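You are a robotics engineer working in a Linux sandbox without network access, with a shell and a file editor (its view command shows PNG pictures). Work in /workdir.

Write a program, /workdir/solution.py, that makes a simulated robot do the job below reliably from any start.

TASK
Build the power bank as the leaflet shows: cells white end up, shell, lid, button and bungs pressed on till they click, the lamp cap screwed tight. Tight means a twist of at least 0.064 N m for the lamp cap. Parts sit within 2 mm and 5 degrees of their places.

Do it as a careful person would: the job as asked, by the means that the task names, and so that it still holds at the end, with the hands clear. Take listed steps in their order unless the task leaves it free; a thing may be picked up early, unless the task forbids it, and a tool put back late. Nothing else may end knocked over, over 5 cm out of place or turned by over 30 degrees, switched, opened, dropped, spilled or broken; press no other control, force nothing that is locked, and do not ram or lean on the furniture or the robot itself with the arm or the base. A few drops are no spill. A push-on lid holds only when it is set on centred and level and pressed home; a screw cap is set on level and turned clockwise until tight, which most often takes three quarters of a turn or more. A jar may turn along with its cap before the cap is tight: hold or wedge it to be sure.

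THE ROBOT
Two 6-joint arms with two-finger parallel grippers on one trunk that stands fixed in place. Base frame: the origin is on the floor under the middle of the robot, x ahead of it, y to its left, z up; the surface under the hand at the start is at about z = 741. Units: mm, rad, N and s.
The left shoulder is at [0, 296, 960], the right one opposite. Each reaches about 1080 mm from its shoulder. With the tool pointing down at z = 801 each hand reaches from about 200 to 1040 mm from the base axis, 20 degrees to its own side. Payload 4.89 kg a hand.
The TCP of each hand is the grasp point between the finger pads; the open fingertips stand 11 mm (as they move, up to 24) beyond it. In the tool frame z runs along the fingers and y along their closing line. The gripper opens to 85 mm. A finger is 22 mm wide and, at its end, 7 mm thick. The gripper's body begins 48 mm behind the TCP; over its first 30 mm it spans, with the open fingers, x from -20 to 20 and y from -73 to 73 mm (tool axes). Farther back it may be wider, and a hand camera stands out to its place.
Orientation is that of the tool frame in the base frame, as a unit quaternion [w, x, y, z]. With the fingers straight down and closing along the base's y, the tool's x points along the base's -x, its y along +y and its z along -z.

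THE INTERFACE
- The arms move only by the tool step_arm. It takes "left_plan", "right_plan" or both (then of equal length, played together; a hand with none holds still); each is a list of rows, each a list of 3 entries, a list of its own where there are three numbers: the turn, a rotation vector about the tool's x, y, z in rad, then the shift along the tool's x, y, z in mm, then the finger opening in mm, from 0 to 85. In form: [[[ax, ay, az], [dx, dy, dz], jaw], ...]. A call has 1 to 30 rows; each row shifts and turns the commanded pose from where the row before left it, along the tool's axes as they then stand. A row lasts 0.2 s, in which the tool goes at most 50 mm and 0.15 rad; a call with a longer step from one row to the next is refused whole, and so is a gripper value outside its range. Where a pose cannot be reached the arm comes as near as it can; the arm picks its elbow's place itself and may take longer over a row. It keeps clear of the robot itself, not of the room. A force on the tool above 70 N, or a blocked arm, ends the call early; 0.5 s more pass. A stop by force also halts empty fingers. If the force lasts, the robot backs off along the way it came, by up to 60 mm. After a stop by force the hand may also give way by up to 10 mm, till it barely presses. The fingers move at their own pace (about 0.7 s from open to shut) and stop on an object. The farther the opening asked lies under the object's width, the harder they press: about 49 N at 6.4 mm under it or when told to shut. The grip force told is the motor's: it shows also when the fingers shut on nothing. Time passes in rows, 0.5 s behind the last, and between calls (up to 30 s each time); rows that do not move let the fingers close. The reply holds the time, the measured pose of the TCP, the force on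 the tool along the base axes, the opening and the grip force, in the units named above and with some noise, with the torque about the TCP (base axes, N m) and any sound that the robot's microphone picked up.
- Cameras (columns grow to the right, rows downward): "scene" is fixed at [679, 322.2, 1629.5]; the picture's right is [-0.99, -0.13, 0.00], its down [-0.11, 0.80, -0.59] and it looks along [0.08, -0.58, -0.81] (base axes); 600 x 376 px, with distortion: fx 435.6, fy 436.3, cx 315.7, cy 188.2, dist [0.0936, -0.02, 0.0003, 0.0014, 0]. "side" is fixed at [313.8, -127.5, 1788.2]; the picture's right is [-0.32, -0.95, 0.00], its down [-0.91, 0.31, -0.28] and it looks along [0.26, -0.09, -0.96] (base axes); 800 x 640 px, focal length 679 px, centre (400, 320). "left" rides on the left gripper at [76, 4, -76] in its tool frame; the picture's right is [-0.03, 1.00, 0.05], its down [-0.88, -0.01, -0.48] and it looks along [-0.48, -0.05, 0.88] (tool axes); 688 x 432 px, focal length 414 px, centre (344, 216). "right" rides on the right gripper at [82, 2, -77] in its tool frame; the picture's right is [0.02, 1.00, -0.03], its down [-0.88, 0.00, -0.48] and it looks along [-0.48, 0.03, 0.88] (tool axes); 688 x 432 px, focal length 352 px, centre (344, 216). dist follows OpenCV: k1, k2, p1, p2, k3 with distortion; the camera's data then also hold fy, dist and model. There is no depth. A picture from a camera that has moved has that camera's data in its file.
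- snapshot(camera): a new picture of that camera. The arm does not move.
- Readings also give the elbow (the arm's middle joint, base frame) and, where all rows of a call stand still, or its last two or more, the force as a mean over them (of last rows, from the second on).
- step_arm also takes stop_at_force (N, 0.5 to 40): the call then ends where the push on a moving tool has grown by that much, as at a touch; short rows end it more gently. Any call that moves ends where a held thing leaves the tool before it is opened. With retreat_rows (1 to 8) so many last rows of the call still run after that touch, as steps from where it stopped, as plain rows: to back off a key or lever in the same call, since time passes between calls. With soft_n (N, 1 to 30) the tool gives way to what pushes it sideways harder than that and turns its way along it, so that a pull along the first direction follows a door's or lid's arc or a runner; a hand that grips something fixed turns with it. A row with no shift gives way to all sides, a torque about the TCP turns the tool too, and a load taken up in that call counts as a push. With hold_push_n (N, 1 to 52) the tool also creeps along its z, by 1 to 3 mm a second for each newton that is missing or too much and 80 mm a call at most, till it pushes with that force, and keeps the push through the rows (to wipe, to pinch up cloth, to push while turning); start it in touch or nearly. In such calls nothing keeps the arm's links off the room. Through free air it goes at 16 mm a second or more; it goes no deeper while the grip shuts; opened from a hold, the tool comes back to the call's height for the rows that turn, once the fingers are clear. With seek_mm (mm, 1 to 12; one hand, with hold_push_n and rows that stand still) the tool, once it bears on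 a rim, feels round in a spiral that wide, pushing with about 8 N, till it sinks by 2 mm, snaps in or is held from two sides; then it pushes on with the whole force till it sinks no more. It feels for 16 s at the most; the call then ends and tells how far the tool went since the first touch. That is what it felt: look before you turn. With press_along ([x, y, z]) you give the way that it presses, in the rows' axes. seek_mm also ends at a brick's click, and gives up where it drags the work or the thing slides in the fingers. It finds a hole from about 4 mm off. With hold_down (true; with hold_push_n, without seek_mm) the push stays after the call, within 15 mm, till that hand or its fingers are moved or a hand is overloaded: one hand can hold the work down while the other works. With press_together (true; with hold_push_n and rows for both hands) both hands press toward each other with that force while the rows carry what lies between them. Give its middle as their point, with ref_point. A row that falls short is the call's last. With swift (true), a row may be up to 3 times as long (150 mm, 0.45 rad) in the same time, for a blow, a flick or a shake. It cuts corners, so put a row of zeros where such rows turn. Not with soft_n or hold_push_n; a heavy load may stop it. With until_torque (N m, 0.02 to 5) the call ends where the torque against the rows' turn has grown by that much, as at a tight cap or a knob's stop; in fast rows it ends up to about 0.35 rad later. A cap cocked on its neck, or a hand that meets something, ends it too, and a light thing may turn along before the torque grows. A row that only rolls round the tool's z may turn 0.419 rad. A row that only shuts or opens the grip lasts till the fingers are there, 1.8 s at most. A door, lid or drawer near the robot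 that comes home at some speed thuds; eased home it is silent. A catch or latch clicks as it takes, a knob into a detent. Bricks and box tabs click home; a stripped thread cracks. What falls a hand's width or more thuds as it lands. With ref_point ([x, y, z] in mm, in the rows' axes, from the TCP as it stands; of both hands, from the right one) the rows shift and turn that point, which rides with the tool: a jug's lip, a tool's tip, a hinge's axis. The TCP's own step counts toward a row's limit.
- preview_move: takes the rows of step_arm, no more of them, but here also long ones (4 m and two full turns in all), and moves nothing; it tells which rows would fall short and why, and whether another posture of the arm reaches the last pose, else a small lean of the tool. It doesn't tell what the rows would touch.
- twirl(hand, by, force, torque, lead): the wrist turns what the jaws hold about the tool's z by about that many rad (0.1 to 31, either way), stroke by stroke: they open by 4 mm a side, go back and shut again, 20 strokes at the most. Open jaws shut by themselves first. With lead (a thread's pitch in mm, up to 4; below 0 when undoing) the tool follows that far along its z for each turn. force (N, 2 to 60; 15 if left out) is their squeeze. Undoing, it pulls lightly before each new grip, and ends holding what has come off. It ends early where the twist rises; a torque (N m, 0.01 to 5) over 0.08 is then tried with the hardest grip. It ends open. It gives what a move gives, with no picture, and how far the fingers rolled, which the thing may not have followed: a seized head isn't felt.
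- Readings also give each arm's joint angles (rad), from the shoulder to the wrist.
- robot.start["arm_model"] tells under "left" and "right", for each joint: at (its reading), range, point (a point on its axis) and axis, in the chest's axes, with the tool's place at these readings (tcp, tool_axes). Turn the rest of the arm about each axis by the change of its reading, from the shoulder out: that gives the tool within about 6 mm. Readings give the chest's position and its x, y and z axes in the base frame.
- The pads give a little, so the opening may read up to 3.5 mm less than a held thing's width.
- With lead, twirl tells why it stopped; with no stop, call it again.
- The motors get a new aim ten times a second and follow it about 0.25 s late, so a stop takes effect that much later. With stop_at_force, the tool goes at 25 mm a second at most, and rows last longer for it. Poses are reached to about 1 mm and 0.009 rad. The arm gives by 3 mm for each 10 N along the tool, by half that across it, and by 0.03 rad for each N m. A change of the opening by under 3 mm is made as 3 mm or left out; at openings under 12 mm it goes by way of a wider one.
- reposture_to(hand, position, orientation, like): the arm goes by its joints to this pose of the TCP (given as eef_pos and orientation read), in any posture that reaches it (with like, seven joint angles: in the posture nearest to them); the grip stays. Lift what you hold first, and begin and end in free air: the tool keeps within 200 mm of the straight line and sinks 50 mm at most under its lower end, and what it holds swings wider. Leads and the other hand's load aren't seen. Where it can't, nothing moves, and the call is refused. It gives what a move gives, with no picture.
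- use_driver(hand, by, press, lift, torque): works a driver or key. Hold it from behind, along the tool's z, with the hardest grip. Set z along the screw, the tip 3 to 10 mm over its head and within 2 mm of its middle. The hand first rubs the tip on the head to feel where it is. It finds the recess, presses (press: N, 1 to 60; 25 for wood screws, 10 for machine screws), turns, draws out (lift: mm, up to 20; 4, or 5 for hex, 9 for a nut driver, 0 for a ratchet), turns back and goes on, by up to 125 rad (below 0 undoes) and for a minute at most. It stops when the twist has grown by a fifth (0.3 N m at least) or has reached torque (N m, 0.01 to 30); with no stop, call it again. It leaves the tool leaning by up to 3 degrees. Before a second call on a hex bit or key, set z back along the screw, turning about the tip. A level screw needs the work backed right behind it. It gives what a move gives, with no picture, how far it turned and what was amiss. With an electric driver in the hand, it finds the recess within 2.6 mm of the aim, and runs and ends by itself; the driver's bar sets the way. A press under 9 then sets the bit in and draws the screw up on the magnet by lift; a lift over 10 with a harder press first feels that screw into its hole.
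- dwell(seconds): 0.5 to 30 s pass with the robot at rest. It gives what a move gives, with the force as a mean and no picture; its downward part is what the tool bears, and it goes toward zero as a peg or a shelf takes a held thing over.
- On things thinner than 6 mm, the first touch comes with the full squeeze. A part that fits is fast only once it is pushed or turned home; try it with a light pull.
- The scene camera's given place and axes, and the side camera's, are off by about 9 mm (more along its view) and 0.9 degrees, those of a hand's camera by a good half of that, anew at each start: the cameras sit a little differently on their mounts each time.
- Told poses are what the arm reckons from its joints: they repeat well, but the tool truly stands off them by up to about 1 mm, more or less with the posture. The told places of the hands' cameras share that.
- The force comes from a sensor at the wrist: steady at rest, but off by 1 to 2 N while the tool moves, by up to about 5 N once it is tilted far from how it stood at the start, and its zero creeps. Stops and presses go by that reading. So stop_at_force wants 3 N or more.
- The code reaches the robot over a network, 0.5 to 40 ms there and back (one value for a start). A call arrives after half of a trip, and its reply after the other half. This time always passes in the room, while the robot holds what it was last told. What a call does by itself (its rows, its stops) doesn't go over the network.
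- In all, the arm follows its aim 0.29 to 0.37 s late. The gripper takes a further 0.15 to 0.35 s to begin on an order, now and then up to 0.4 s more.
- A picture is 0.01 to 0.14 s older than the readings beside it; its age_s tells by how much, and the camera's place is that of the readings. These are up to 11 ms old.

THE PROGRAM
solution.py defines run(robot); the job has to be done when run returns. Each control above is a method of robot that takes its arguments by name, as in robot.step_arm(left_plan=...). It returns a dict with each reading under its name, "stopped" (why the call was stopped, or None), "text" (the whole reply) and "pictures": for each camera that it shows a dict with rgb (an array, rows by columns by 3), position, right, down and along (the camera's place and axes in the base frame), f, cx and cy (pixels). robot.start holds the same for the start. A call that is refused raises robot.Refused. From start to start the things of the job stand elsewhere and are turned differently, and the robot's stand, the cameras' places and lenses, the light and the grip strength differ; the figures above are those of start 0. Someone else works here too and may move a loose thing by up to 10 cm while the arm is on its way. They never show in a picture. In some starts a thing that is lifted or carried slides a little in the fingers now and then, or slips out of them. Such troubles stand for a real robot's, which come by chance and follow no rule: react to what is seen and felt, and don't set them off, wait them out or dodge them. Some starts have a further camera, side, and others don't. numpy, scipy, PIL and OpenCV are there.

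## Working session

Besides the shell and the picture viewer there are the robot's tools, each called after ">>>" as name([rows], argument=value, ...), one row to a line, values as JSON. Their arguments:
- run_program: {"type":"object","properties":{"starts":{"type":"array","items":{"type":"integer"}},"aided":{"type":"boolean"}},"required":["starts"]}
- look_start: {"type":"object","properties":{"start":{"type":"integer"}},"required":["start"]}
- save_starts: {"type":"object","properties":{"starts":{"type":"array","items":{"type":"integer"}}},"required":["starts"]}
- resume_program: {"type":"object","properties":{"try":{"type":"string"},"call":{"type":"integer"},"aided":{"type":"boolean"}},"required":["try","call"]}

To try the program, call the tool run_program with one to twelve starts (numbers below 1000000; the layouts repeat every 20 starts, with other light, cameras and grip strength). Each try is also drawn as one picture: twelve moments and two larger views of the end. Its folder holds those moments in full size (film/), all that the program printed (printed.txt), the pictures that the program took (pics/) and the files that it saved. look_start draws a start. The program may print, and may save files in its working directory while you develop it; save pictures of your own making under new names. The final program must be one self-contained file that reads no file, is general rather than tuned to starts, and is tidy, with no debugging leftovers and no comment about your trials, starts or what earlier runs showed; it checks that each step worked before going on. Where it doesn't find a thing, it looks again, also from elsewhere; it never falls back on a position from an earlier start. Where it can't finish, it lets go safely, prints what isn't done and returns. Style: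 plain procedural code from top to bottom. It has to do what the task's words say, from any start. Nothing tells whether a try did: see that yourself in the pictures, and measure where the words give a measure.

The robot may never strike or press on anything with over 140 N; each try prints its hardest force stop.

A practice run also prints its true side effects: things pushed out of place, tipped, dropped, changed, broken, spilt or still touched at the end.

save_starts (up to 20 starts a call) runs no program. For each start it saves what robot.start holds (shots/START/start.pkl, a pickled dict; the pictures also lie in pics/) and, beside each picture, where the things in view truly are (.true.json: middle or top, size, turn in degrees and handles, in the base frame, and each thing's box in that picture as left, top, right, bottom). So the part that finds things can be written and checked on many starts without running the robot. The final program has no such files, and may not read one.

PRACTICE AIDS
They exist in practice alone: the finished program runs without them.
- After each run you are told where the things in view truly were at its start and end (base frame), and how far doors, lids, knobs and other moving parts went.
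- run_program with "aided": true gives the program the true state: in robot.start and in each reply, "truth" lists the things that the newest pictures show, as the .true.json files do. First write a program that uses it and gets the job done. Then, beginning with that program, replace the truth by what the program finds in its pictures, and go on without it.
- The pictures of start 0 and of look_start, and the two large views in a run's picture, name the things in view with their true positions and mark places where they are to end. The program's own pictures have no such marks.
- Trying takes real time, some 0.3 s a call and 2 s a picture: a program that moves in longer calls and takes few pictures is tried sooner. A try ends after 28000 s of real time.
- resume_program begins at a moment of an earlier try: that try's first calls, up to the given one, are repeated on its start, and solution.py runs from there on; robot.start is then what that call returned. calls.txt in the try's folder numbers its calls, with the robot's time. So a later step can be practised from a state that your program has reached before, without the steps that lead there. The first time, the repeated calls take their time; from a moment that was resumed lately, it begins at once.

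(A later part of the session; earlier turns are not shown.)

```bash
cd /workdir/dev; cat src/g_find.py
```

```text
# ---------------------------------------------------------------- finding the parts

def hull_of(kind, pose=STANDING):
    return apply(pose, PARTS[kind]["hull"] * STATE["scale"])


def middle_of(kind, pose):
    corners = hull_of(kind)
    return apply(pose, (corners.min(0) + corners.max(0)) / 2)


def resting(kind, rest, point, yaw, lift=0.0):
    """The pose of a part that lies in this way with its middle over a point of the table."""
    solids = np.array(PARTS[kind]["solids"]) * STATE["scale"]
    foot = (solids[:, :3] @ rest[2, :3] - solids[:, 3:6] @ np.abs(rest[2, :3])).min()
    x, y, _ = middle_of(kind, rest)
    return upright([*point[:2], STATE["table"] + lift - foot], yaw) @ shift(-x, -y, 0) @ rest


def coat_of(kind):
    return [body * STATE["scale"] for body in PARTS[kind].get("coat", [PARTS[kind]["hull"]])]


def held_loops(kind):
    return PARTS[kind].get("held", PARTS[kind]["loops"])


def end_for_end(kind, pose):
    return pose @ shift(*2 * coat_of(kind)[0].mean(0)) @ DOWN


def padded(thing, margin):
    corners = hull_of(thing["kind"])
    return apply(thing["pose"], corners + margin * np.sign(np.round(corners - corners.mean(0), 3)))


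def loose(kind):
    return [thing for thing in STATE["things"] if thing["kind"] == kind and not thing["fitted"]]


def fitted(kind):
    return [thing for thing in STATE["things"] if thing["kind"] == kind and thing["fitted"]]


def missing():
    return [kind for kind, part in PARTS.items() if len(loose(kind) + fitted(kind)) < part["count"]]


def forget(thing):
    STATE["things"] = [other for other in STATE["things"] if other is not thing]


def things_gap(balls, things):
    """The least distance from the balls to these things."""
    least = 99.0
    for thing in things:
        local = apply(invert(thing["pose"]), balls[:, :3])
        if (length(local) - balls[:, 3]).min() < 125 + least:
            solids = np.array(PARTS[thing["kind"]]["solids"])[:, None] * STATE["scale"]
            outside = np.abs(local - solids[..., :3]) - solids[..., 3:6]
            beside = outside[..., :2] + solids[..., 6:]
            beside = length(np.maximum(beside, 0)) + np.minimum(beside.max(-1), 0) - solids[..., 6]
            both = np.stack([beside, outside[..., 2]], -1)
            least = min(least, (length(np.maximum(both, 0)) + np.minimum(both.max(-1), 0) - balls[:, 3]).min())
    return least


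def blob_guesses(kind, view):
    """Poses whose silhouettes cover a patch of the part's colour."""
    part = PARTS[kind]
    mask = cv2.morphologyEx(painted(view, part["colour"]).astype(np.uint8), cv2.MORPH_OPEN, np.ones((2, 2)))
    for contour in cv2.findContours(mask, cv2.RETR_EXTERNAL, cv2.CHAIN_APPROX_SIMPLE)[0]:
        blob = cv2.convexHull(contour).astype(np.float32) - 0.5
        area, (centre, _, _) = cv2.contourArea(blob), cv2.minAreaRect(blob)
        for rest in part["sought"] if area > 25 else []:
            start = on_level(view, centre, middle_of(kind, resting(kind, rest, (0, 0), 0))[2])

            def misfit(x):
                outline = silhouette(view, hull_of(kind, resting(kind, rest, start[:2] + x[:2], x[2] / 30)))
                common = cv2.intersectConvexConvex(blob, outline)[0]
                return 1 - common / (area + cv2.contourArea(outline) - common)

            first = min((np.array([0, 0, 30 * yaw]) for yaw in np.arange(0, np.pi, 0.2)), key=misfit)
            if misfit(first) < 0.62:
                best = minimize(misfit, first, method="Nelder-Mead",
                                options={"initial_simplex": first + 3 * np.eye(4, 3), "xatol": .3, "fatol": .01})
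                if best.fun < 0.45:
                    yield resting(kind, rest, start[:2] + best.x[:2], best.x[2] / 30)


def shade(view, pose, marks):
    """How bright these points of a part show against the table; hidden ones count as in between."""
    points, grey = apply(pose, marks * STATE["scale"]), channel(view, "grey")
    return np.where(shows(view, points), sample(grey, project(view, points)) / np.median(grey[::8, ::8]), 0.7).mean()


def guesses(kind, view):
    """The poses at which a picture seems to show such a part."""
    table, scale = STATE["table"], STATE["scale"]
    if "sought" in PARTS[kind]:
        yield from blob_guesses(kind, view)
    if kind == "cell":
        for point in spots(view, table + 2 + 64 * scale, 7 * scale, 1):
            pose = resting(kind, STANDING, point, 0, 2)
            if painted(view, "purple")[paint(view, hull_of(kind, pose)) > 0].mean() > 0.1:
                yield pose
    if kind == "board":
        for stand in STATE["stands"][-3:]:
            for middle in (-42, 0, 42):
                yield ranked([view], PORTS, [
                    resting(kind, STANDING, apply(stand, [(middle + x) * scale, y, 0]), yaw_of(stand) + yaw, 4)
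                    for x in range(-10, 11) for y in range(-6, 7) for yaw in (-0.1, 0, 0.1)])[0]
    if kind == "lid":
        for point in spots(view, table + 17 * scale, 8.4 * scale, 1)[:30]:
            poses = [upright([*point[:2], table], yaw) @ shift(-NECK_X * scale, 0, 0)
                     for yaw in np.arange(0, 2 * np.pi, 0.03)]
            if shade(view, poses[0], circle(19, 11.5, NECK_X)) < 0.6:
                yield min(poses, key=lambda pose: shade(view, pose, box(80, 48, 11.5, 11.5, 24)))
    if kind == "cap":
        for point in spots(view, table + 11 * scale, 13.5 * scale, 1)[:40]:
            yield resting(kind, STANDING, point, 0)
    if kind == "spacer":
        holes = spots(view, table + 5 + 10 * scale, 5.4 * scale, -1)
        for pose, _, _ in grids(holes, (0.93 * scale, 1.07 * scale))[:12:4]:
            yield resting(kind, STANDING, pose[:3, 3], yaw_of(pose), 5)


def overturned(kind, view):
    """The poses at which a picture seems to show the hollow of the cap or the pockets of the spacer."""
    scale = STATE["scale"]
    points = spots(view, STATE["table"] + 15.5 * scale, 10 * scale, -1)
    if kind == "cap":
        return [resting(kind, DOWN, point, 0) for point in points[:30]]
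    return [resting(kind, DOWN, pose[:3, 3], yaw_of(pose))
            for pose, _, _ in grids(points, (0.9 * scale, 1.1 * scale))[:12:4]]


def port_pairs(kind, view):
    """The poses at which a picture seems to show the two ports of the standing board."""
    points = spots(view, STATE["table"] + 4 + 73 * STATE["scale"], 3.5 * STATE["scale"], -1)
    for i, j in zip(*np.nonzero(np.triu(np.abs(length(points[:, None] - points) - 24 * STATE["scale"]) < 7))):
        x, y, _ = points[j] - points[i]
        yield resting(kind, STANDING, (points[i] + points[j]) / 2, np.arctan2(x, -y), 4)


def upside_down(views, shell):
    """Whether the shell's large letters, which belong above the small ones, show below them."""
    rows = np.array([[[x, 27.5, side * z] for x in range(-44, 45)] for side in (1, -1) for z in (6, 8, 10, 12, 19)])
    middle, evidence = shell @ shift(*middle_of("shell", STANDING)), 0.0
    for view in views:
        source = apply(invert(middle), eye(view)[:3, 3])
        points = apply(middle, rows * [1, np.sign(source[1]), 1] * STATE["scale"])
        seen = shows(view, points).all(0)
        if abs(source[1]) > 30 + 0.35 * length(source) and seen.mean() > 0.5:
            shades = sample(view["rgb"], project(view, points))[:, seen, 0].mean(1).reshape(2, 5)
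            above, below = shades[:, :4].mean(1) - shades[:, 4]
            evidence += below - above
    return evidence > 5


def refined(kind, views, pose, reaches=(6, 3, 2), askew=False):
    """A part's pose fitted to the pictures, and the share of its outline that they bear out."""
    axes = upright(middle_of(kind, pose), yaw_of(pose))
    if askew:
        return fit(views, held_loops(kind), pose, axes, [4, 4, 1.5, 0.04, 0.04, 0.1], reaches)[:2]
    standing = tilt_of(pose) < 0.5
    lean = 0.04 if standing and kind in CARDS else 0
    lift = 4.0 if kind in ("spacer", "plate") else 2.0 if standing and kind == "cell" else 0.3
    turn = 0 if standing and PARTS[kind]["turns"] is ALL_ROUND else 0.15
    pose, share, _, _ = fit(views, PARTS[kind]["loops"], pose, axes, [6, 6, lift, 0, lean, turn], reaches)
    if lean:
        top = shift(*2 * middle_of(kind, STANDING))
        pose = upright((pose @ top)[:3, 3], yaw_of(pose)) @ invert(top)
    if kind == "shell" and upside_down(views, pose):
        pose = end_for_end(kind, pose)
    return pose, share


def detect(kind, views, finder=guesses):
    """All that looks like this part, as (pose, share), the likeliest first."""
    found = []
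    for view in views:
        for pose in finder(kind, view):
            middle = middle_of(kind, pose)
            if on_bench(view, middle) and not any(length(middle - middle_of(kind, other)) < 9 and share > 0.75
                                                  for other, share in found):
                pose, share = refined(kind, [view], pose)
                if share > 0.5:
                    witnesses = [one for one in views if one is view or shows(one, hull_of(kind, pose)).mean() > 0.6]
                    found.append(refined(kind, witnesses, pose, (5, 3, 2)))
    best = []
    for pose, share in sorted(found, key=lambda item: -item[1]):
        if share > 0.4 and all(length(middle_of(kind, pose) - middle_of(kind, other)) > 15 for other, _ in best):
            best.append((pose, share))
    return best


def on_bench(view, point):
    """Whether a point lies over the free table and not on or behind a leaflet, whose drawings look like parts."""
    for leaflet, low, high in (STATE["leaflet"], STATE["next leaflet"]):
        source, end = apply(invert(leaflet), [eye(view)[:3, 3], point])
        crossing = source + (end - source) * source[2] / (source[2] - end[2])
        if end[2] < (10 if end[1] > 25 else 0) < source[2] and ((low < crossing) & (crossing < high))[:2].all():
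            return False
    x, y, _ = apply(invert(STATE["bench"]), point)
    return NEXT_X - 180 < x < WALL_X and FRONT_Y < y < WALL_Y


def foreign(pose):
    """Whether this place lies among the things of the next job."""
    return (invert(STATE["bench"]) @ pose)[0, 3] < NEXT_X


def find_leaflet(views):
    """Narrows the room kept for the leaflet to where its edges show. Tells whether they did."""
    def edges(size):
        return [trace(rectangle(420, 297, 0, 0, 148.5) * size / STATE["scale"], "grey")]

    pose = ranked(views, edges(1), [STATE["bench"] @ upright([0, y, 0], yaw) @ spin(1.08, 0, 0)
                                    for y in range(160, 240) for yaw in np.arange(-0.04, 0.041, 0.01)])[0]
    grown = ranked(views, edges(1), [pose @ shift(x, 0, 0) @ np.diag([size, size, 1, 1]) for x in range(-150, 151, 3)
                                     for size in np.arange(0.88, 1.125, 0.01)])[0]
    size, pose[:3, 3] = length(grown[:3, 0]), grown[:3, 3]
    pose, share, _, _ = fit(views, edges(size), pose, upright(pose[:3, 3], yaw_of(pose)), [5, 5, 0, 0.02, 0, 0.02])
    if share > 0.5:
        STATE["leaflet"] = pose, (-212 * size, -3, -150), (212 * size, 300 * size, 1)
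    return share > 0.5


def add_loose(kind, pose, share=1.0, **more):
    STATE["things"].append({"kind": kind, "pose": pose, "share": share,
                            "fitted": False, "askew": False, "fetched": False, **more})


def unclaimed(kind, pose):
    """Whether no known thing stands where this part seems to be."""
    middle = np.array([[*middle_of(kind, pose)[:2], STATE["table"] + z, 0] for z in (3, 8, 12, 30)])
    return things_gap(middle, STATE["things"]) > 1.5


def take_stock(views):
    """Lists the missing parts that the pictures show, but for those that may have fallen."""
    for kind in missing():
        for pose, share in [] if kind in STATE["astray"] else detect(kind, views):
            wanted = PARTS[kind]["count"] - len(fitted(kind)) - len(loose(kind))
            if unclaimed(kind, pose) and not foreign(pose) and (wanted > 0 or wanted > -2 and share > 0.7):
                add_loose(kind, pose, share)
                if kind in CARDS:
                    STATE["stands"].append(pose)


def survey():
    """Looks the whole table over, from other places each time. Returns the pictures."""
    take_turn("right")
    bench, (turn, nudge) = STATE["bench"], ((0, 0), (0.5, 40), (-0.5, -40), (1.2, 0))[STATE["surveys"] % 4]
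    STATE["surveys"] += 1
    views = [look_at("right", apply(bench, [x + nudge, y + nudge / 2, 0]), yaw_of(bench) + np.pi / 2 + turn, 0.25, 440)
             for x, y in ((-310, -170), (-310, 150), (-30, 150), (250, 150), (250, -170), (-30, -170))]
    return [view for view in views if view]


def find_parts():
    """Finds the leaflet and lists the loose parts."""
    found = False
    for _ in range(2):
        if missing() or not found:
            views = survey()
            found = found or find_leaflet(views)
            take_stock(views)
            note("missing", missing(), found, STATE["scale"], STATE["table"])


# ---------------------------------------------------------------- finding a part that has fallen or been moved

def stray_paint(kind, view):
    """The picture as 1 where the part's colour shows on no known thing like it, 0 where it may be hidden, else -1."""
    evidence = -np.float32(view["free"])
    for thing in STATE["things"]:
        paint(view, padded(thing, 0), evidence, -0.2)
    mask = cv2.morphologyEx(np.uint8(painted(view, PARTS[kind]["colour"])), cv2.MORPH_CLOSE, np.ones((3, 3)))
    cv2.drawContours(evidence, cv2.findContours(mask, cv2.RETR_EXTERNAL, cv2.CHAIN_APPROX_SIMPLE)[0], -1, 1, -1)
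    for other in WARM if kind in WARM else (kind,):
        for thing in loose(other) + (fitted(other) if other in SMALL or kind not in SMALL else []):
            paint(view, padded(thing, 2), evidence, 0)
    return {**view, "rgb": evidence}


def stray_points(marked):
    """For each patch of colour, the point on its line of sight that the other pictures bear out best."""
    heights, points = np.arange(2, 125, 2), []
    blurred = [cv2.blur(view["rgb"], (7, 7)) for view in marked]
    for view in marked:
        _, _, stats, centres = cv2.connectedComponentsWithStats(np.uint8(view["rgb"] > 0))
        for centre in centres[1:][stats[1:, cv2.CC_STAT_AREA] > 25]:
            ray = np.array([on_level(view, centre, STATE["table"] + z) for z in heights])
            votes = sum(sample(image, project(other, ray)) for other, image in zip(marked, blurred)) - heights / 120
            point = ray[votes > votes.max() - 0.15].mean(0)
            if votes.max() > 0.3 and on_bench(view, point):
                points.append((votes.max(), point))
    points.sort(key=lambda item: -item[0])
    return [point for i, (_, point) in enumerate(points) if all(length(point - other) > 9 for _, other in points[:i])]


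def off_table(kind, pose):
    """How far the part would sink into the table or, up to 3 mm, float over it."""
    return abs(min(apply(pose, np.vstack(coat_of(kind)))[:, 2].min() - STATE["table"], 3))


def silhouette_fits(kind, marked, point, rounds):
    """Poses near a point in which the part covers its colour in the pictures, as (pose, merit), best first."""
    coat = coat_of(kind)
    centre = coat[0].mean(0)
    radius, patches = length(np.vstack(coat) - centre).max(), []
    for view in marked:
        zoom = 28 / radius * length(eye(view)[:3, 3] - point) / view["f"]
        offset = 40 - zoom * project(view, point)
        patches.append({**view, "f": zoom * view["f"], "centre": zoom * view["centre"] + offset,
                        "rgb": cv2.warpAffine(view["rgb"], np.column_stack([zoom * np.eye(2), offset]), (80, 80))})
    evidence = np.array([patch["rgb"] for patch in patches])
    coloured, bare = np.maximum(evidence, 0).ravel(), np.maximum(-evidence, 0).ravel()

    def placed(turn, x):
        return shift(*point + radius * x[:3]) @ spin(*x[3:]) @ turn @ shift(*-centre)

    def overlap(pose):
        cover = np.zeros_like(evidence)
        for patch, mask in zip(patches, cover):
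            for body in coat:
                paint(patch, apply(pose, body), mask)
        return cover.ravel() @ coloured / (1 + coloured.sum() + cover.ravel() @ bare) - 0.01 * off_table(kind, pose)

    groups = [[spin(0, 0, yaw) @ rest @ flip for yaw in ALL_ROUND]
              for rest in (STANDING, ON_END, ON_SIDE)
              for flip in (STANDING, DOWN if rest is ON_END else spin(np.pi, 0, 0))]
    groups += [[spin(*turn) for turn in Rotation.random(100, random_state=seed).as_rotvec()] for seed in range(3)]
    poses = []
    for group in groups:
        x = np.zeros(6)
        turn = max(group, key=lambda turn: overlap(placed(turn, x)))
        for stride in (0.2, -0.08)[:rounds]:
            x = minimize(lambda x: -overlap(placed(turn, x)), x, method="Nelder-Mead",
                         options={"initial_simplex": x + stride * np.eye(7, 6), "maxfev": 160}).x
        poses.append(placed(turn, x))
    return sorted([(pose, overlap(pose)) for pose in poses], key=lambda item: -item[1])


def end_contrast(kind, views, pose):
    """How clearly the marks of the part's end show where this pose has them; below 0 if they should and do not."""
    name, high, low, facing = PARTS[kind]["ends"]
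    points, contrasts = apply(pose, np.array([high, low]) * STATE["scale"]), []
    for view in views:
        slant = facing * unit(eye(view)[:3, 3] - points[1].mean(0)) @ pose[:3, 2] if facing else 1
        if slant > 0.3 and shows(view, points).all():
            (high, low), grey = (sample(channel(view, one), project(view, points)).mean(1) for one in (name, "grey"))
            contrasts.append((high - low) / grey.sum() - 0.13)
    return max(contrasts, default=0.0)


def right_way_round(kind, views, pose):
    """Of the poses with this silhouette, the one that the marks show, or else the handiest, fitted to the edges."""
    ways = np.linspace(-0.2, 0.2, 27) * max(20, np.ptp(hull_of(kind)[:, 2]))
    poses = [ranked(views, held_loops(kind), [end @ upright([0, 0, way], yaw) for way in ways])[0]
             for yaw in (BOTH_WAYS if kind == "lid" else (0,)) for end in (pose, end_for_end(kind, pose))]
    poses, shares = zip(*[refined(kind, views, pose, (5, 3, 2), askew=True) for pose in poses])
    pose = poses[kind == "shell" and bool(upside_down(views, poses[0]))]
    if "ends" in PARTS[kind]:
        note("ends", *[end_contrast(kind, views, pose) for pose in poses], "shares", *shares)
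        pose = poses[np.argmax([end_contrast(kind, views, pose) + share / 2 + 0.03 * pose[2, 2]
                                for pose, share in zip(poses, shares)])]
    if kind == "divider":
        pose = max(poses, key=lambda pose: pose[:3, 2] @ (unit(STATE["right"]["base"] - pose[:3, 3]) + [0, 0, 3]))
    if PARTS[kind]["turns"] is ALL_ROUND:
        pose = pose @ spin(0, 0, np.arctan2(pose[2, 1], pose[2, 0]))
    return pose


def sightings(kind, views, near=None):
    """Where the pictures show such a part that is not on the list, however it lies, as (pose, merit), best first.

    Near a given point, each is worked out with care.
    """
    found = []
    if "colour" in PARTS[kind]:
        marked = [stray_paint(kind, view) for view in views]
        points = [point for point in stray_points(marked) if near is None or length((point - near)[:2]) < 50]
        found = [silhouette_fits(kind, marked, point, 0)[0] for point in points[:25]]
        if found and near is not None:
            found = silhouette_fits(kind, marked, points[np.argmax([merit for _, merit in found])], 2)
    else:
        loops = PARTS[kind]["loops"]
        rays = [[shift(*way * unit((eye(view) - pose)[:3, 3])) @ pose for way in range(-8, 40)]
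                for view in views for finder in (guesses, overturned) for pose, _ in detect(kind, [view], finder)[:3]]
        starts = [pose for pose in (ranked(views, loops, ray)[0] for ray in rays) if unclaimed(kind, pose)]
        if kind in STATE["astray"]:
            falls = [shift(0, 0, -fall) @ STATE["astray"][kind] for fall in range(-15, 130)]
            starts.append(ranked(views, loops, falls)[0])
        for pose in starts:
            if near is None or length((pose[:3, 3] - near)[:2]) < 50:
                witnesses = [view for view in views if shows(view, hull_of(kind, pose)).mean() > 0.5]
                found.append(fit(witnesses, loops, pose, pose, [4, 4, 4, 0.1, 0.1, 0.1])[:2])
    return sorted(found, key=lambda item: -item[1])


def look_round(point, turns, tilt, distance, low=False):
    take_turn("right")
    views = [look_at("right", point, heading_to("right", point) + turn, tilt, distance, low=low) for turn in turns]
    return [view for view in views if view]


def examine(kind, pose, merit):
    """How well close pictures all round a sighted part bear it out, from 0 to 2, and its pose in them."""
    point, found = middle_of(kind, pose), []
    views = look_round(point, (2.3, 0.8, -0.8, -2.3), -0.3, 190 + length(np.ptp(hull_of(kind), axis=0)), low=True)
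    if kind in CARDS and tilt_of(pose) < 0.01 and refined(kind, views, pose)[1] > 0.7:
        return 2.0, refined(kind, views, pose)[0]       # it stands in a slot, which hides its foot
    for pose, merit in sightings(kind, views, point)[:9 if kind in SMALL else 1] + [(pose, merit / 2)]:
        pose = right_way_round(kind, views, pose)
        share = refined(kind, views, pose, (2,), askew=True)[1]
        note("examined", kind, merit, share, six(invert(STATE["bench"]) @ pose)[:3], np.degrees(tilt_of(pose)))
        found.append((merit + share - (0.6 if kind in SMALL else 0.3) * foreign(pose), pose))
    return max(found, key=lambda item: item[0] - 0.1 * off_table(kind, item[1]) * (kind in SMALL))


def search(kind):
    """Looks for a part round the place where it was last, then all over the table, and lists it if it is found."""
    last, seen, best, found = STATE["astray"].get(kind), [], 1.0, None
    sure = 1.5 if kind in SMALL else 1.3
    for attempt in range(3):
        if attempt or last is None:
            views = survey()
        else:
            views = look_round(np.r_[middle_of(kind, last)[:2], STATE["table"] + 20], (1.1, 0, -1.1), 0.2, 360)
        take_stock(views)
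        if last is None and loose(kind):
            return
        finder = port_pairs if kind == "board" else guesses
        standing = [(pose, share) for pose, share in detect(kind, views, finder) if unclaimed(kind, pose)]
        leads = sightings(kind, views)[:4] + standing[:3]
        for pose, merit in sorted(leads, key=lambda item: foreign(item[0]) - item[1]):
            middle = middle_of(kind, pose)
            note("sighting", kind, merit, apply(invert(STATE["bench"]), middle))
            if best < sure and merit > 0.3 and all(length(middle - other) > 20 for other in seen):
                seen.append(middle)
                best, found = max((best, found), examine(kind, pose, merit), key=lambda item: item[0])
        if best >= sure:
            break
    STATE["astray"].pop(kind, None)
    if found is None:
        take_stock(views)
    else:
        adopt(kind, found)


def squared(kind, pose):
    """The pose as lying square on a face, and on the table, if it nearly does."""
    middle, axis = shift(*middle_of(kind, pose)), pose[:3, np.abs(pose[2, :3]).argmax()]
    square = middle @ spin(*np.cross(axis, [0, 0, np.sign(axis[2])])) @ invert(middle) @ pose
    if length(hull_of(kind, pose) - hull_of(kind, square)).max() > (4 if kind in CARDS else 2.5):
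        return pose
    lift = (square - resting(kind, spin(*rotation_vector(square)), (0, 0), 0))[2, 3]
    return shift(0, 0, -lift if lift < 2 else 0) @ square


def adopt(kind, pose):
    """Lists a part as it was found."""
    pose = squared(kind, pose)
    askew = tilt_of(pose) > 0.02
    add_loose(kind, pose if askew else upright(pose[:3, 3], yaw_of(pose)), askew=askew)
```

```bash
cd /workdir/dev; cat src/h_grasp.py src/i_carry.py
```

```text
# ---------------------------------------------------------------- choosing a grip

def grip_of(hold):
    """The tool's pose in the part's frame."""
    scale = STATE["scale"]
    tool = DOWN @ spin(0, hold["tilt"], 0)
    pad = apply(tool, [[x, 0, tip_depth(hold["width"] * scale) - z] for x in range(-11, 12) for z in range(30)])
    lift = hold["low"] * scale - pad[:, 2].min()
    middle = pad[pad[:, 2] + lift <= hold["high"] * scale, 0].mean()
    place = upright([*np.multiply(hold["point"], scale), lift], hold["yaw"])
    return invert(hold["frame"]) @ place @ shift(hold["aside"] - middle, 0, 0) @ tool


def jaw_for(hold):
    return min(85.0, hold["width"] * STATE["scale"] + hold["spare"])


def hand_gap(tool, jaw, things):
    """The room in mm that the hand has to spare from the table and these things."""
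    balls = moved_balls(tool, hand_balls(jaw))
    large = balls[:, 3] > 10
    balls[:, 3] += 3 * large
    return min((balls[:, 2] - balls[:, 3] - 12 * large).min() - STATE["table"] + 2.5, things_gap(balls, things))


def backed(tool, distance):
    return tool @ shift(0, 0, -distance)


def pads_apart(tool, other):
    return length(apply(tool, PADS) - apply(other, PADS)).mean()


def holds_of(kind, pose, askew=False):
    """The holds on a part. If it lies askew, the same faces may also be taken from whichever side is up."""
    holds = PARTS[kind]["holds"]
    for plain in [way for way in holds if askew and way["tilt"] == way["aside"] == 0]:
        centre = invert(plain["frame"]) @ upright([*plain["point"], (plain["low"] + plain["high"]) / 2], plain["yaw"])
        up = (pose @ centre)[2]
        frame = invert(centre @ spin(0, np.arctan2(up[0], up[2]), 0))
        (x, y, z), frame[:3, 3] = -frame[:3, 3], 0
        heights = apply(frame, PARTS[kind]["hull"])[:, 2]
        low = max(z - 7, heights.min() + min(1.5, np.ptp(heights) - 2.5))
        steep = STEEP if np.ptp(heights) > 2.5 else (.3, -.3)       # only a pad's corner holds a flat card
        tilts = FLAT + (-.57, -.75) + steep
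        holds = holds + pinch(plain["width"], low, z + 1, [(x, y)], BOTH_WAYS, tilts, (0, -3, 3), plain["cost"],
                              frame=frame, spare=9, squeeze=plain["squeeze"], fetch=plain["fetch"])
    return [{**way, "grip": grip_of(way)} for way in holds]


def access(hand, kind, pose, hold, others):
    """The best way to have this hold on a part at this pose, as (cost, tool pose), or (infinity, None)."""
    jaw, grip = jaw_for(hold), hold["grip"]
    best = np.inf, None
    for turn in PARTS[kind]["turns"]:
        tool = pose @ spin(0, 0, turn) @ grip
        if tool[2, 2] > -0.4 or abs(tool[2, 1]) > 0.7:
            continue
        cost = 0.3 * abs(roll_of(hand, tool)) + 10 * abs(tool[2, 1])
        cost += sum(15 / (1 + (pads_apart(snag, tool) / 12) ** 2) for snag in STATE["snags"])
        if cost >= best[0]:
            continue
        room = min(room_gap(hand, place, jaw) for place in (tool, raised(backed(tool, LOOK_BACK), jaw)))
        if room > 5:
            gap = min(hand_gap(tool, hold["width"] * STATE["scale"], others),
                      *[hand_gap(backed(tool, back), jaw, others) for back in (0, 12, 25, 45)])
            sweep = np.vstack([moved_balls(backed(tool, back), hand_balls(jaw)) for back in range(0, 16, 3)])
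            own = things_gap(sweep, [{"kind": kind, "pose": pose}])
            cost += 0.2 * max(0, 20 - room) + 2 * max(0, 3 - gap, 2 - own) + 0.1 * max(0, 10 - gap)
            if min(gap, own) > 0.3 and cost < best[0]:
                best = cost, tool
    return best


def plan(thing, goals, fetching=False, pose=None, among=None):
    """The best hand and hold to take a thing from where it is, or from a given pose, to one of the goals, or None."""
    kind, others = thing["kind"], [other for other in among or STATE["things"] if other is not thing]
    pose = thing["pose"] if pose is None else pose
    best = {"cost": np.inf}
    for hold in sorted(holds_of(kind, pose, thing["askew"]), key=lambda hold: hold["cost"]):
        for hand, extra in (("right", 0), ("left", 3 if fetching or kind in CARDS else np.inf)):
            cost = hold["cost"] + extra + STATE[hand]["shy"]
            if cost < best["cost"] and "reckoning" in STATE[hand] and (fetching or not hold["fetch"]):
                taking, take = access(hand, kind, pose, hold, others)
                for goal, far in goals:
                    if cost + taking + far < best["cost"]:
                        putting, put = access(hand, kind, goal, hold, others)
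                        if cost + taking + far + putting < best["cost"]:
                            best = {"cost": cost + taking + far + putting, "hand": hand, "hold": hold, "take": take,
                                    "goal": put @ invert(hold["grip"])}
    return best if "hand" in best else None


# ---------------------------------------------------------------- picking up and setting down

def close_looks(hand, hover):
    """Two pictures of what lies before the hand at this pose: one from the side, then one from there."""
    high = backed(hover, (raised(hover, 85) - hover)[2, 3] / -hover[2, 2])
    views = []
    for roll in sorted((1.3, -1.3, 0.7, -0.7), key=lambda roll: (-abs(roll), abs(roll_of(hand, hover) + roll))):
        side = raised(high @ spin(0, 0, roll), 85)
        if not views and room_gap(hand, side, 85) > 8:
            travel(hand, side, 85)
            views.append(snap(hand))
    travel(hand, hover, 85)
    return views + [snap(hand)]


def take_aim(thing, way):
    """Has a close look at a thing. Returns the tool's pose for the planned hold on it."""
    kind, hand = thing["kind"], way["hand"]
    take_turn(hand)
    views = close_looks(hand, backed(way["take"], LOOK_BACK))
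    pose, _ = refined(kind, views, thing["pose"], (10, 5, 3, 2), thing["askew"])
    share = refined(kind, views[-1:], pose, (2,), thing["askew"])[1]
    note(kind, hand, way["hold"]["tilt"], way["hold"]["aside"], "cost", way["cost"], "share", share, six(invert(thing["pose"]) @ pose), "z", pose[2, 3] - STATE["table"])
    if share < (0.2 if thing["askew"] else 0.55 if kind in SMALL and thing["share"] < 1 else 0.35):
        forget(thing)
        lose(kind, thing["pose"], "is not where it was seen")
    pose = squared(kind, pose) if thing["askew"] else pose
    take = pose @ invert(thing["pose"]) @ way["take"]
    thing["pose"] = pose
    take_stock(views)
    if pads_apart(take, way["take"]) > 6:
        raise Trouble(f"the {kind} lies otherwise than it seemed")
    return take


def pick_up(thing, way):
    """Takes a thing in the planned way and lifts it."""
    kind, hand, hold = thing["kind"], way["hand"], way["hold"]
    take = take_aim(thing, way)
    width = hold["width"] * STATE["scale"]
    set_jaw(hand, jaw_for(hold))
    thin = hand_gap(take, width, []) < 3
    if settle(hand, backed(take, 30)) or glide(hand, shift(0, 0, 3 * thin) @ take, 4, stop_at_force=6):
        mishap = "could not be reached, as the fingers met something"
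    elif not thing["askew"] and noted("last look", refined(kind, [snap(hand)], thing["pose"], (3, 2), kind in CARDS)[1]) < 0.18:
        mishap = "is no longer between the fingers"
    else:
        if thin and glide(hand, shift(0, 0, -8) @ take, 0.8, stop_at_force=4):
            glide(hand, shift(0, 0, -6) @ STATE[hand]["aim"], 2)
        set_jaw(hand, width - hold["squeeze"])
        note("grip", opening(hand) - width, STATE["reply"][hand + "_force"])
        mishap = None if grips(hand, hold) and -3.5 < opening(hand) - width < 2.5 else "was not gripped as it should be"
    if mishap:
        STATE["snags"].append(take)
        set_jaw(hand, jaw_for(hold))
        glide(hand, backed(take, LOOK_BACK), 9)
        forget(thing)
        lose(kind, thing["pose"], mishap)
    if thin:
        take[2, 3] = told(hand)[2, 3]
    miss = invert(told(hand)) @ take
    grip = shift(miss[0, 3], 0, miss[2, 3]) @ spin(0, rotation_vector(miss)[1], 0) @ invert(hold["grip"])
    STATE[hand]["load"] = {
        "kind": kind, "hold": hold, "grip": grip, "taken": grip, "down": down_in_hand(hand), "askew": thing["askew"],
        "origin": take @ invert(hold["grip"]), "balls": np.insert(hull_of(kind), 3, 2.0, axis=1)}
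    forget(thing)
    glide(hand, shift(0, 0, 25) @ take, 5)


def down_in_hand(hand):
    """The angle from the fingers' direction to straight down."""
    return np.arctan2(*-STATE[hand]["aim"][2, [0, 2]])


def look_in_hand(hand, bumped):
    """Measures how far the load has slid between the pads and, if it may have been bumped, how far it has turned."""
    load = STATE[hand]["load"]
    kind, grip, card = load["kind"], load["grip"], load["kind"] in CARDS
    view, loops = {**snap(hand), "told": STATE[hand]["mount"]}, held_loops(kind)
    pivot = shift(*apply(grip, 2 * middle_of(kind, STANDING))) if card else shift(0, 0, tip_depth(opening(hand)) - 8)
    downs = np.linspace(load["down"], down_in_hand(hand), 1 + int(15 * abs(load["down"] - down_in_hand(hand))))
    swings = np.arange(-0.1, 0.101, 0.01) if card else [0]
    swung = [pivot @ spin(0, swing, 0) @ invert(pivot) @ grip for swing in swings]
    axes, aside = pivot @ spin(0, downs.mean(), 0), 2.0 * (len(downs) > 1)
    slid, best = grip, 0.0
    for ways, doubt in ((np.arange(-2, 2.1, 0.5), 0), (np.arange(-14 * bumped, 20, 0.5), 0.08)):
        start = ranked([view], loops, [shift(*apply(spin(0, down, 0), [0, 0, way])) @ pose
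                                       for way in ways for down in downs for pose in swung])[0]
        pose, share, _, _ = fit([view], loops, start, axes, [aside, 0.3, 3, 0.003, 0.05 * card, 0.003], (4, 2, 2))
        if share - doubt > best:
            slid, best = pose, share
    turned, share, _, _ = fit([view], loops, slid, axes, [3, 0, 3, 0, 0.1, 0], (12, 6, 3, 2))
    if bumped and share > max(best + 0.25, 0.55) and kind not in SMALL:
        slid = turned
    risen = max(0, -(invert(axes) @ slid @ invert(load["taken"]) @ axes)[2, 3])
    slid = shift(*risen * axes[:3, 2]) @ slid       # nothing slides upward
    sights = unit(hull_of(kind, grip) - eye(view)[:3, 3])
    if card or length(np.cross(sights, hull_of(kind, slid) - hull_of(kind, grip))).max() > 1.7:
        load["grip"] = slid
    note("in hand", best, share, six(invert(axes) @ slid @ invert(grip) @ axes)[[0, 1, 2, 4]], "" if load["grip"] is grip or card else "SLID")


def holding_at(hand, pose):
    """The tool's pose that brings the load to this pose."""
    return pose @ invert(STATE[hand]["load"]["grip"])


def height_over(hand, goal):
    return (told_load(hand) - goal)[2, 3] / STATE["scale"]


def press(hand, forces):
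    """Pushes straight down, harder and harder till a sound is heard, and eases off.

    The hand gives way sideways, since a slanting push would pry the case off the holder.
    """
    zero, heard, pushing = np.array(STATE["reply"][hand + "_force"]), len(STATE["sounds"]), 0
    for force in forces + (3,):
        if len(STATE["sounds"]) == heard or force < pushing:
            aim = STATE[hand]["aim"]
            inward = unit((STATE[hand]["base"] - aim[:3, 3]) * [1, 1, 0])
            aside = SPLAY * (force - pushing) * inward + GIVE * (STATE["reply"][hand + "_force"] - zero) * [1, 1, 0]
            follow(hand, [shift(*aside * min(row / 3, 1)) @ aim for row in range(1, 7)],
                   hold_push_n=force, press_along=(-aim[2, :3]).tolist())
            pushing = force
            note("press", force, STATE["reply"][hand + "_force"], (told(hand) - aim)[:3, 3], STATE["sounds"])


def lower(hand, goal, step):
    """Lowers the load to a goal, feeling round for it if it stands up on something. Tells whether it went in.

    The shell is not lifted back through its first gate, as it might drag the spacer along.
    """
    gates = [gate * STATE["scale"] + 3 for gate in step["gates"]]
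    STATE["sounds"] = []
    for tried, (x, y) in enumerate(PROBES):
        if tried:
            glide(hand, shift(0, 0, max(8, gates[0] + 3 - (told_load(hand) - goal)[2, 3])) @ STATE[hand]["aim"], 5)
        if x == y == 0:
            if len(gates) == len(step["gates"]):
                travel(hand, raised(holding_at(hand, goal), STATE[hand]["jaw"], load_balls(hand)))
            look_in_hand(hand, tried > 0)
        put = holding_at(hand, goal)
        across = unit(put[:3, 1] * [1, 1, 0])
        put = shift(*x * np.cross(across, [0, 0, -1]) + y * across) @ put
        for gate, end in zip(gates, gates[1:] + [-8]):
            settle(hand, shift(0, 0, gate) @ put)
            if glide(hand, shift(0, 0, end) @ put, 1.2, stop_at_force=step["push"]):
                break
            gates = gates[-1:]
        note("down", x, y, height_over(hand, goal), STATE["reply"].get("heard"))
        if STATE["sounds"] or height_over(hand, goal) < step["seated"]:
            return True
    return False


def let_go(hand):
    """Opens the fingers and draws them off the load."""
    load, STATE[hand]["load"] = STATE[hand]["load"], None
    set_jaw(hand, jaw_for(load["hold"]))
    glide(hand, backed(STATE[hand]["aim"], 45), 9)


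def set_down(hand, goal):
    """Leaves the load at a place. A part that lay askew may settle otherwise, and is looked at anew."""
    kind, askew = STATE[hand]["load"]["kind"], STATE[hand]["load"]["askew"]
    down = lower(hand, goal, stage(kind, None, [20], 5, 4))
    let_go(hand)
    if down and not askew:
        add_loose(kind, goal, fetched=True)
    else:
        STATE["astray"][kind] = goal


def releases(kind, place):
    """The poses from which a part settles into this place when it is let go, each with a cost."""
    poses = [(shift(0, 0, lift) @ place, lift) for lift in ((0, 4, 8) if kind in SMALL else (0,))]
    x, y, _ = hull_of(kind).max(0)
    for lean in PARTS[kind].get("leans", ()) if kind in CARDS or tilt_of(place) < 0.1 else ():
        corner, turn = ((0, y, 0), spin(0, 0, -lean)) if kind in CARDS else ((x, 0, 0), spin(0, lean, 0))
        edge = shift(*np.sign(lean) * np.array(corner))
        poses.append((place @ edge @ turn @ invert(edge), 10 * abs(lean)))
    return poses


def free_places(thing):
    """Poses for a thing where a fresh picture shows bare table before the holder, each with a cost."""
    kind, bench = thing["kind"], STATE["bench"]
    take_turn("right")
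    view = look_at("right", apply(bench, [-60, -210, 0]), yaw_of(bench) + np.pi / 2, 0.25, 440)
    if view is None:
        return []
    image = np.log(cv2.GaussianBlur(view["rgb"], (0, 0), 1.2) + 25)
    bare = np.float32(cv2.morphologyEx(image, cv2.MORPH_GRADIENT, np.ones((3, 3))).max(2) < 0.06)
    paint(view, padded(thing, 6), bare, 1)
    for other in STATE["things"]:
        if other is not thing:
            paint(view, padded(other, 0), bare, 0)
    x, y = np.meshgrid(np.arange(-460, 360, 2), np.arange(FRONT_Y, 0, 2))
    ground = apply(bench, np.stack([x, y, 0 * x], -1))
    clutter = 1 - sample(bare * view["free"], project(view, ground))
    rests = PARTS[kind]["rests"][:None if thing["askew"] or tilt_of(thing["pose"]) > 0.5 else 1]
    places = []
    for rest in rests:
        for yaw in (0,) if PARTS[kind]["turns"] is ALL_ROUND and not thing["askew"] else ALL_ROUND[::2]:
            outline = apply(spin(0, 0, yaw), rectangle(*np.ptp(hull_of(kind, rest), axis=0)[:2] + 48, 0))
            foot = cv2.fillConvexPoly(np.zeros((131, 131), np.float32), np.int32(outline[:, :2] / 2 + 65.5), 1)
            costs = 200 * cv2.filter2D(clutter, -1, foot / foot.sum()) + np.hypot(x + 80, y + 200) / 200
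            costs[(y + outline[:, 1].min() < FRONT_Y + 30) | (abs(x + 50) > 270)] = np.inf
            for _ in range(4):
                best = np.unravel_index(costs.argmin(), costs.shape)
                if costs[best] < 15:
                    places.append((resting(kind, rest, ground[best], yaw_of(bench) + yaw), costs[best]))
                costs[np.hypot(x - x[best], y - y[best]) < 70] = np.inf
    note("free", len(places), np.sort([cost for _, cost in places])[:12:3])
    return sorted(places, key=lambda place: place[1])


def fetch(thing):
    """Stands a thing on a free place, or else lays it so that this can be done next. Tells whether a hand got at it."""
    places = free_places(thing)
    goals = [[(pose, cost + more) for pose, more in releases(thing["kind"], place)[:None if thing["askew"] else 1]]
             for place, cost in places]
    standing = [goal for group in goals if tilt_of(group[0][0]) < 0.1 for goal in group]
    lying = [group for group in goals if tilt_of(group[0][0]) >= 0.1]
    way = plan(thing, standing, True)
    for group in lying:
        if way is None or way["cost"] > 40:
            halfway = plan(thing, group, True)
            if halfway and halfway["cost"] < 25 and plan(thing, standing, True, group[0][0]):
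                way = halfway
    way = way or plan(thing, sum(lying, []), True)
    if way is None and thing["askew"]:
        as_it_lies = spin(*rotation_vector(thing["pose"]))
        way = plan(thing, [(resting(thing["kind"], as_it_lies, middle_of(thing["kind"], place), yaw), cost)
                           for place, cost in places[:2] for yaw in ALL_ROUND[::2]], True)
    if way:
        pick_up(thing, way)
        set_down(way["hand"], way["goal"])
    return way is not None
```

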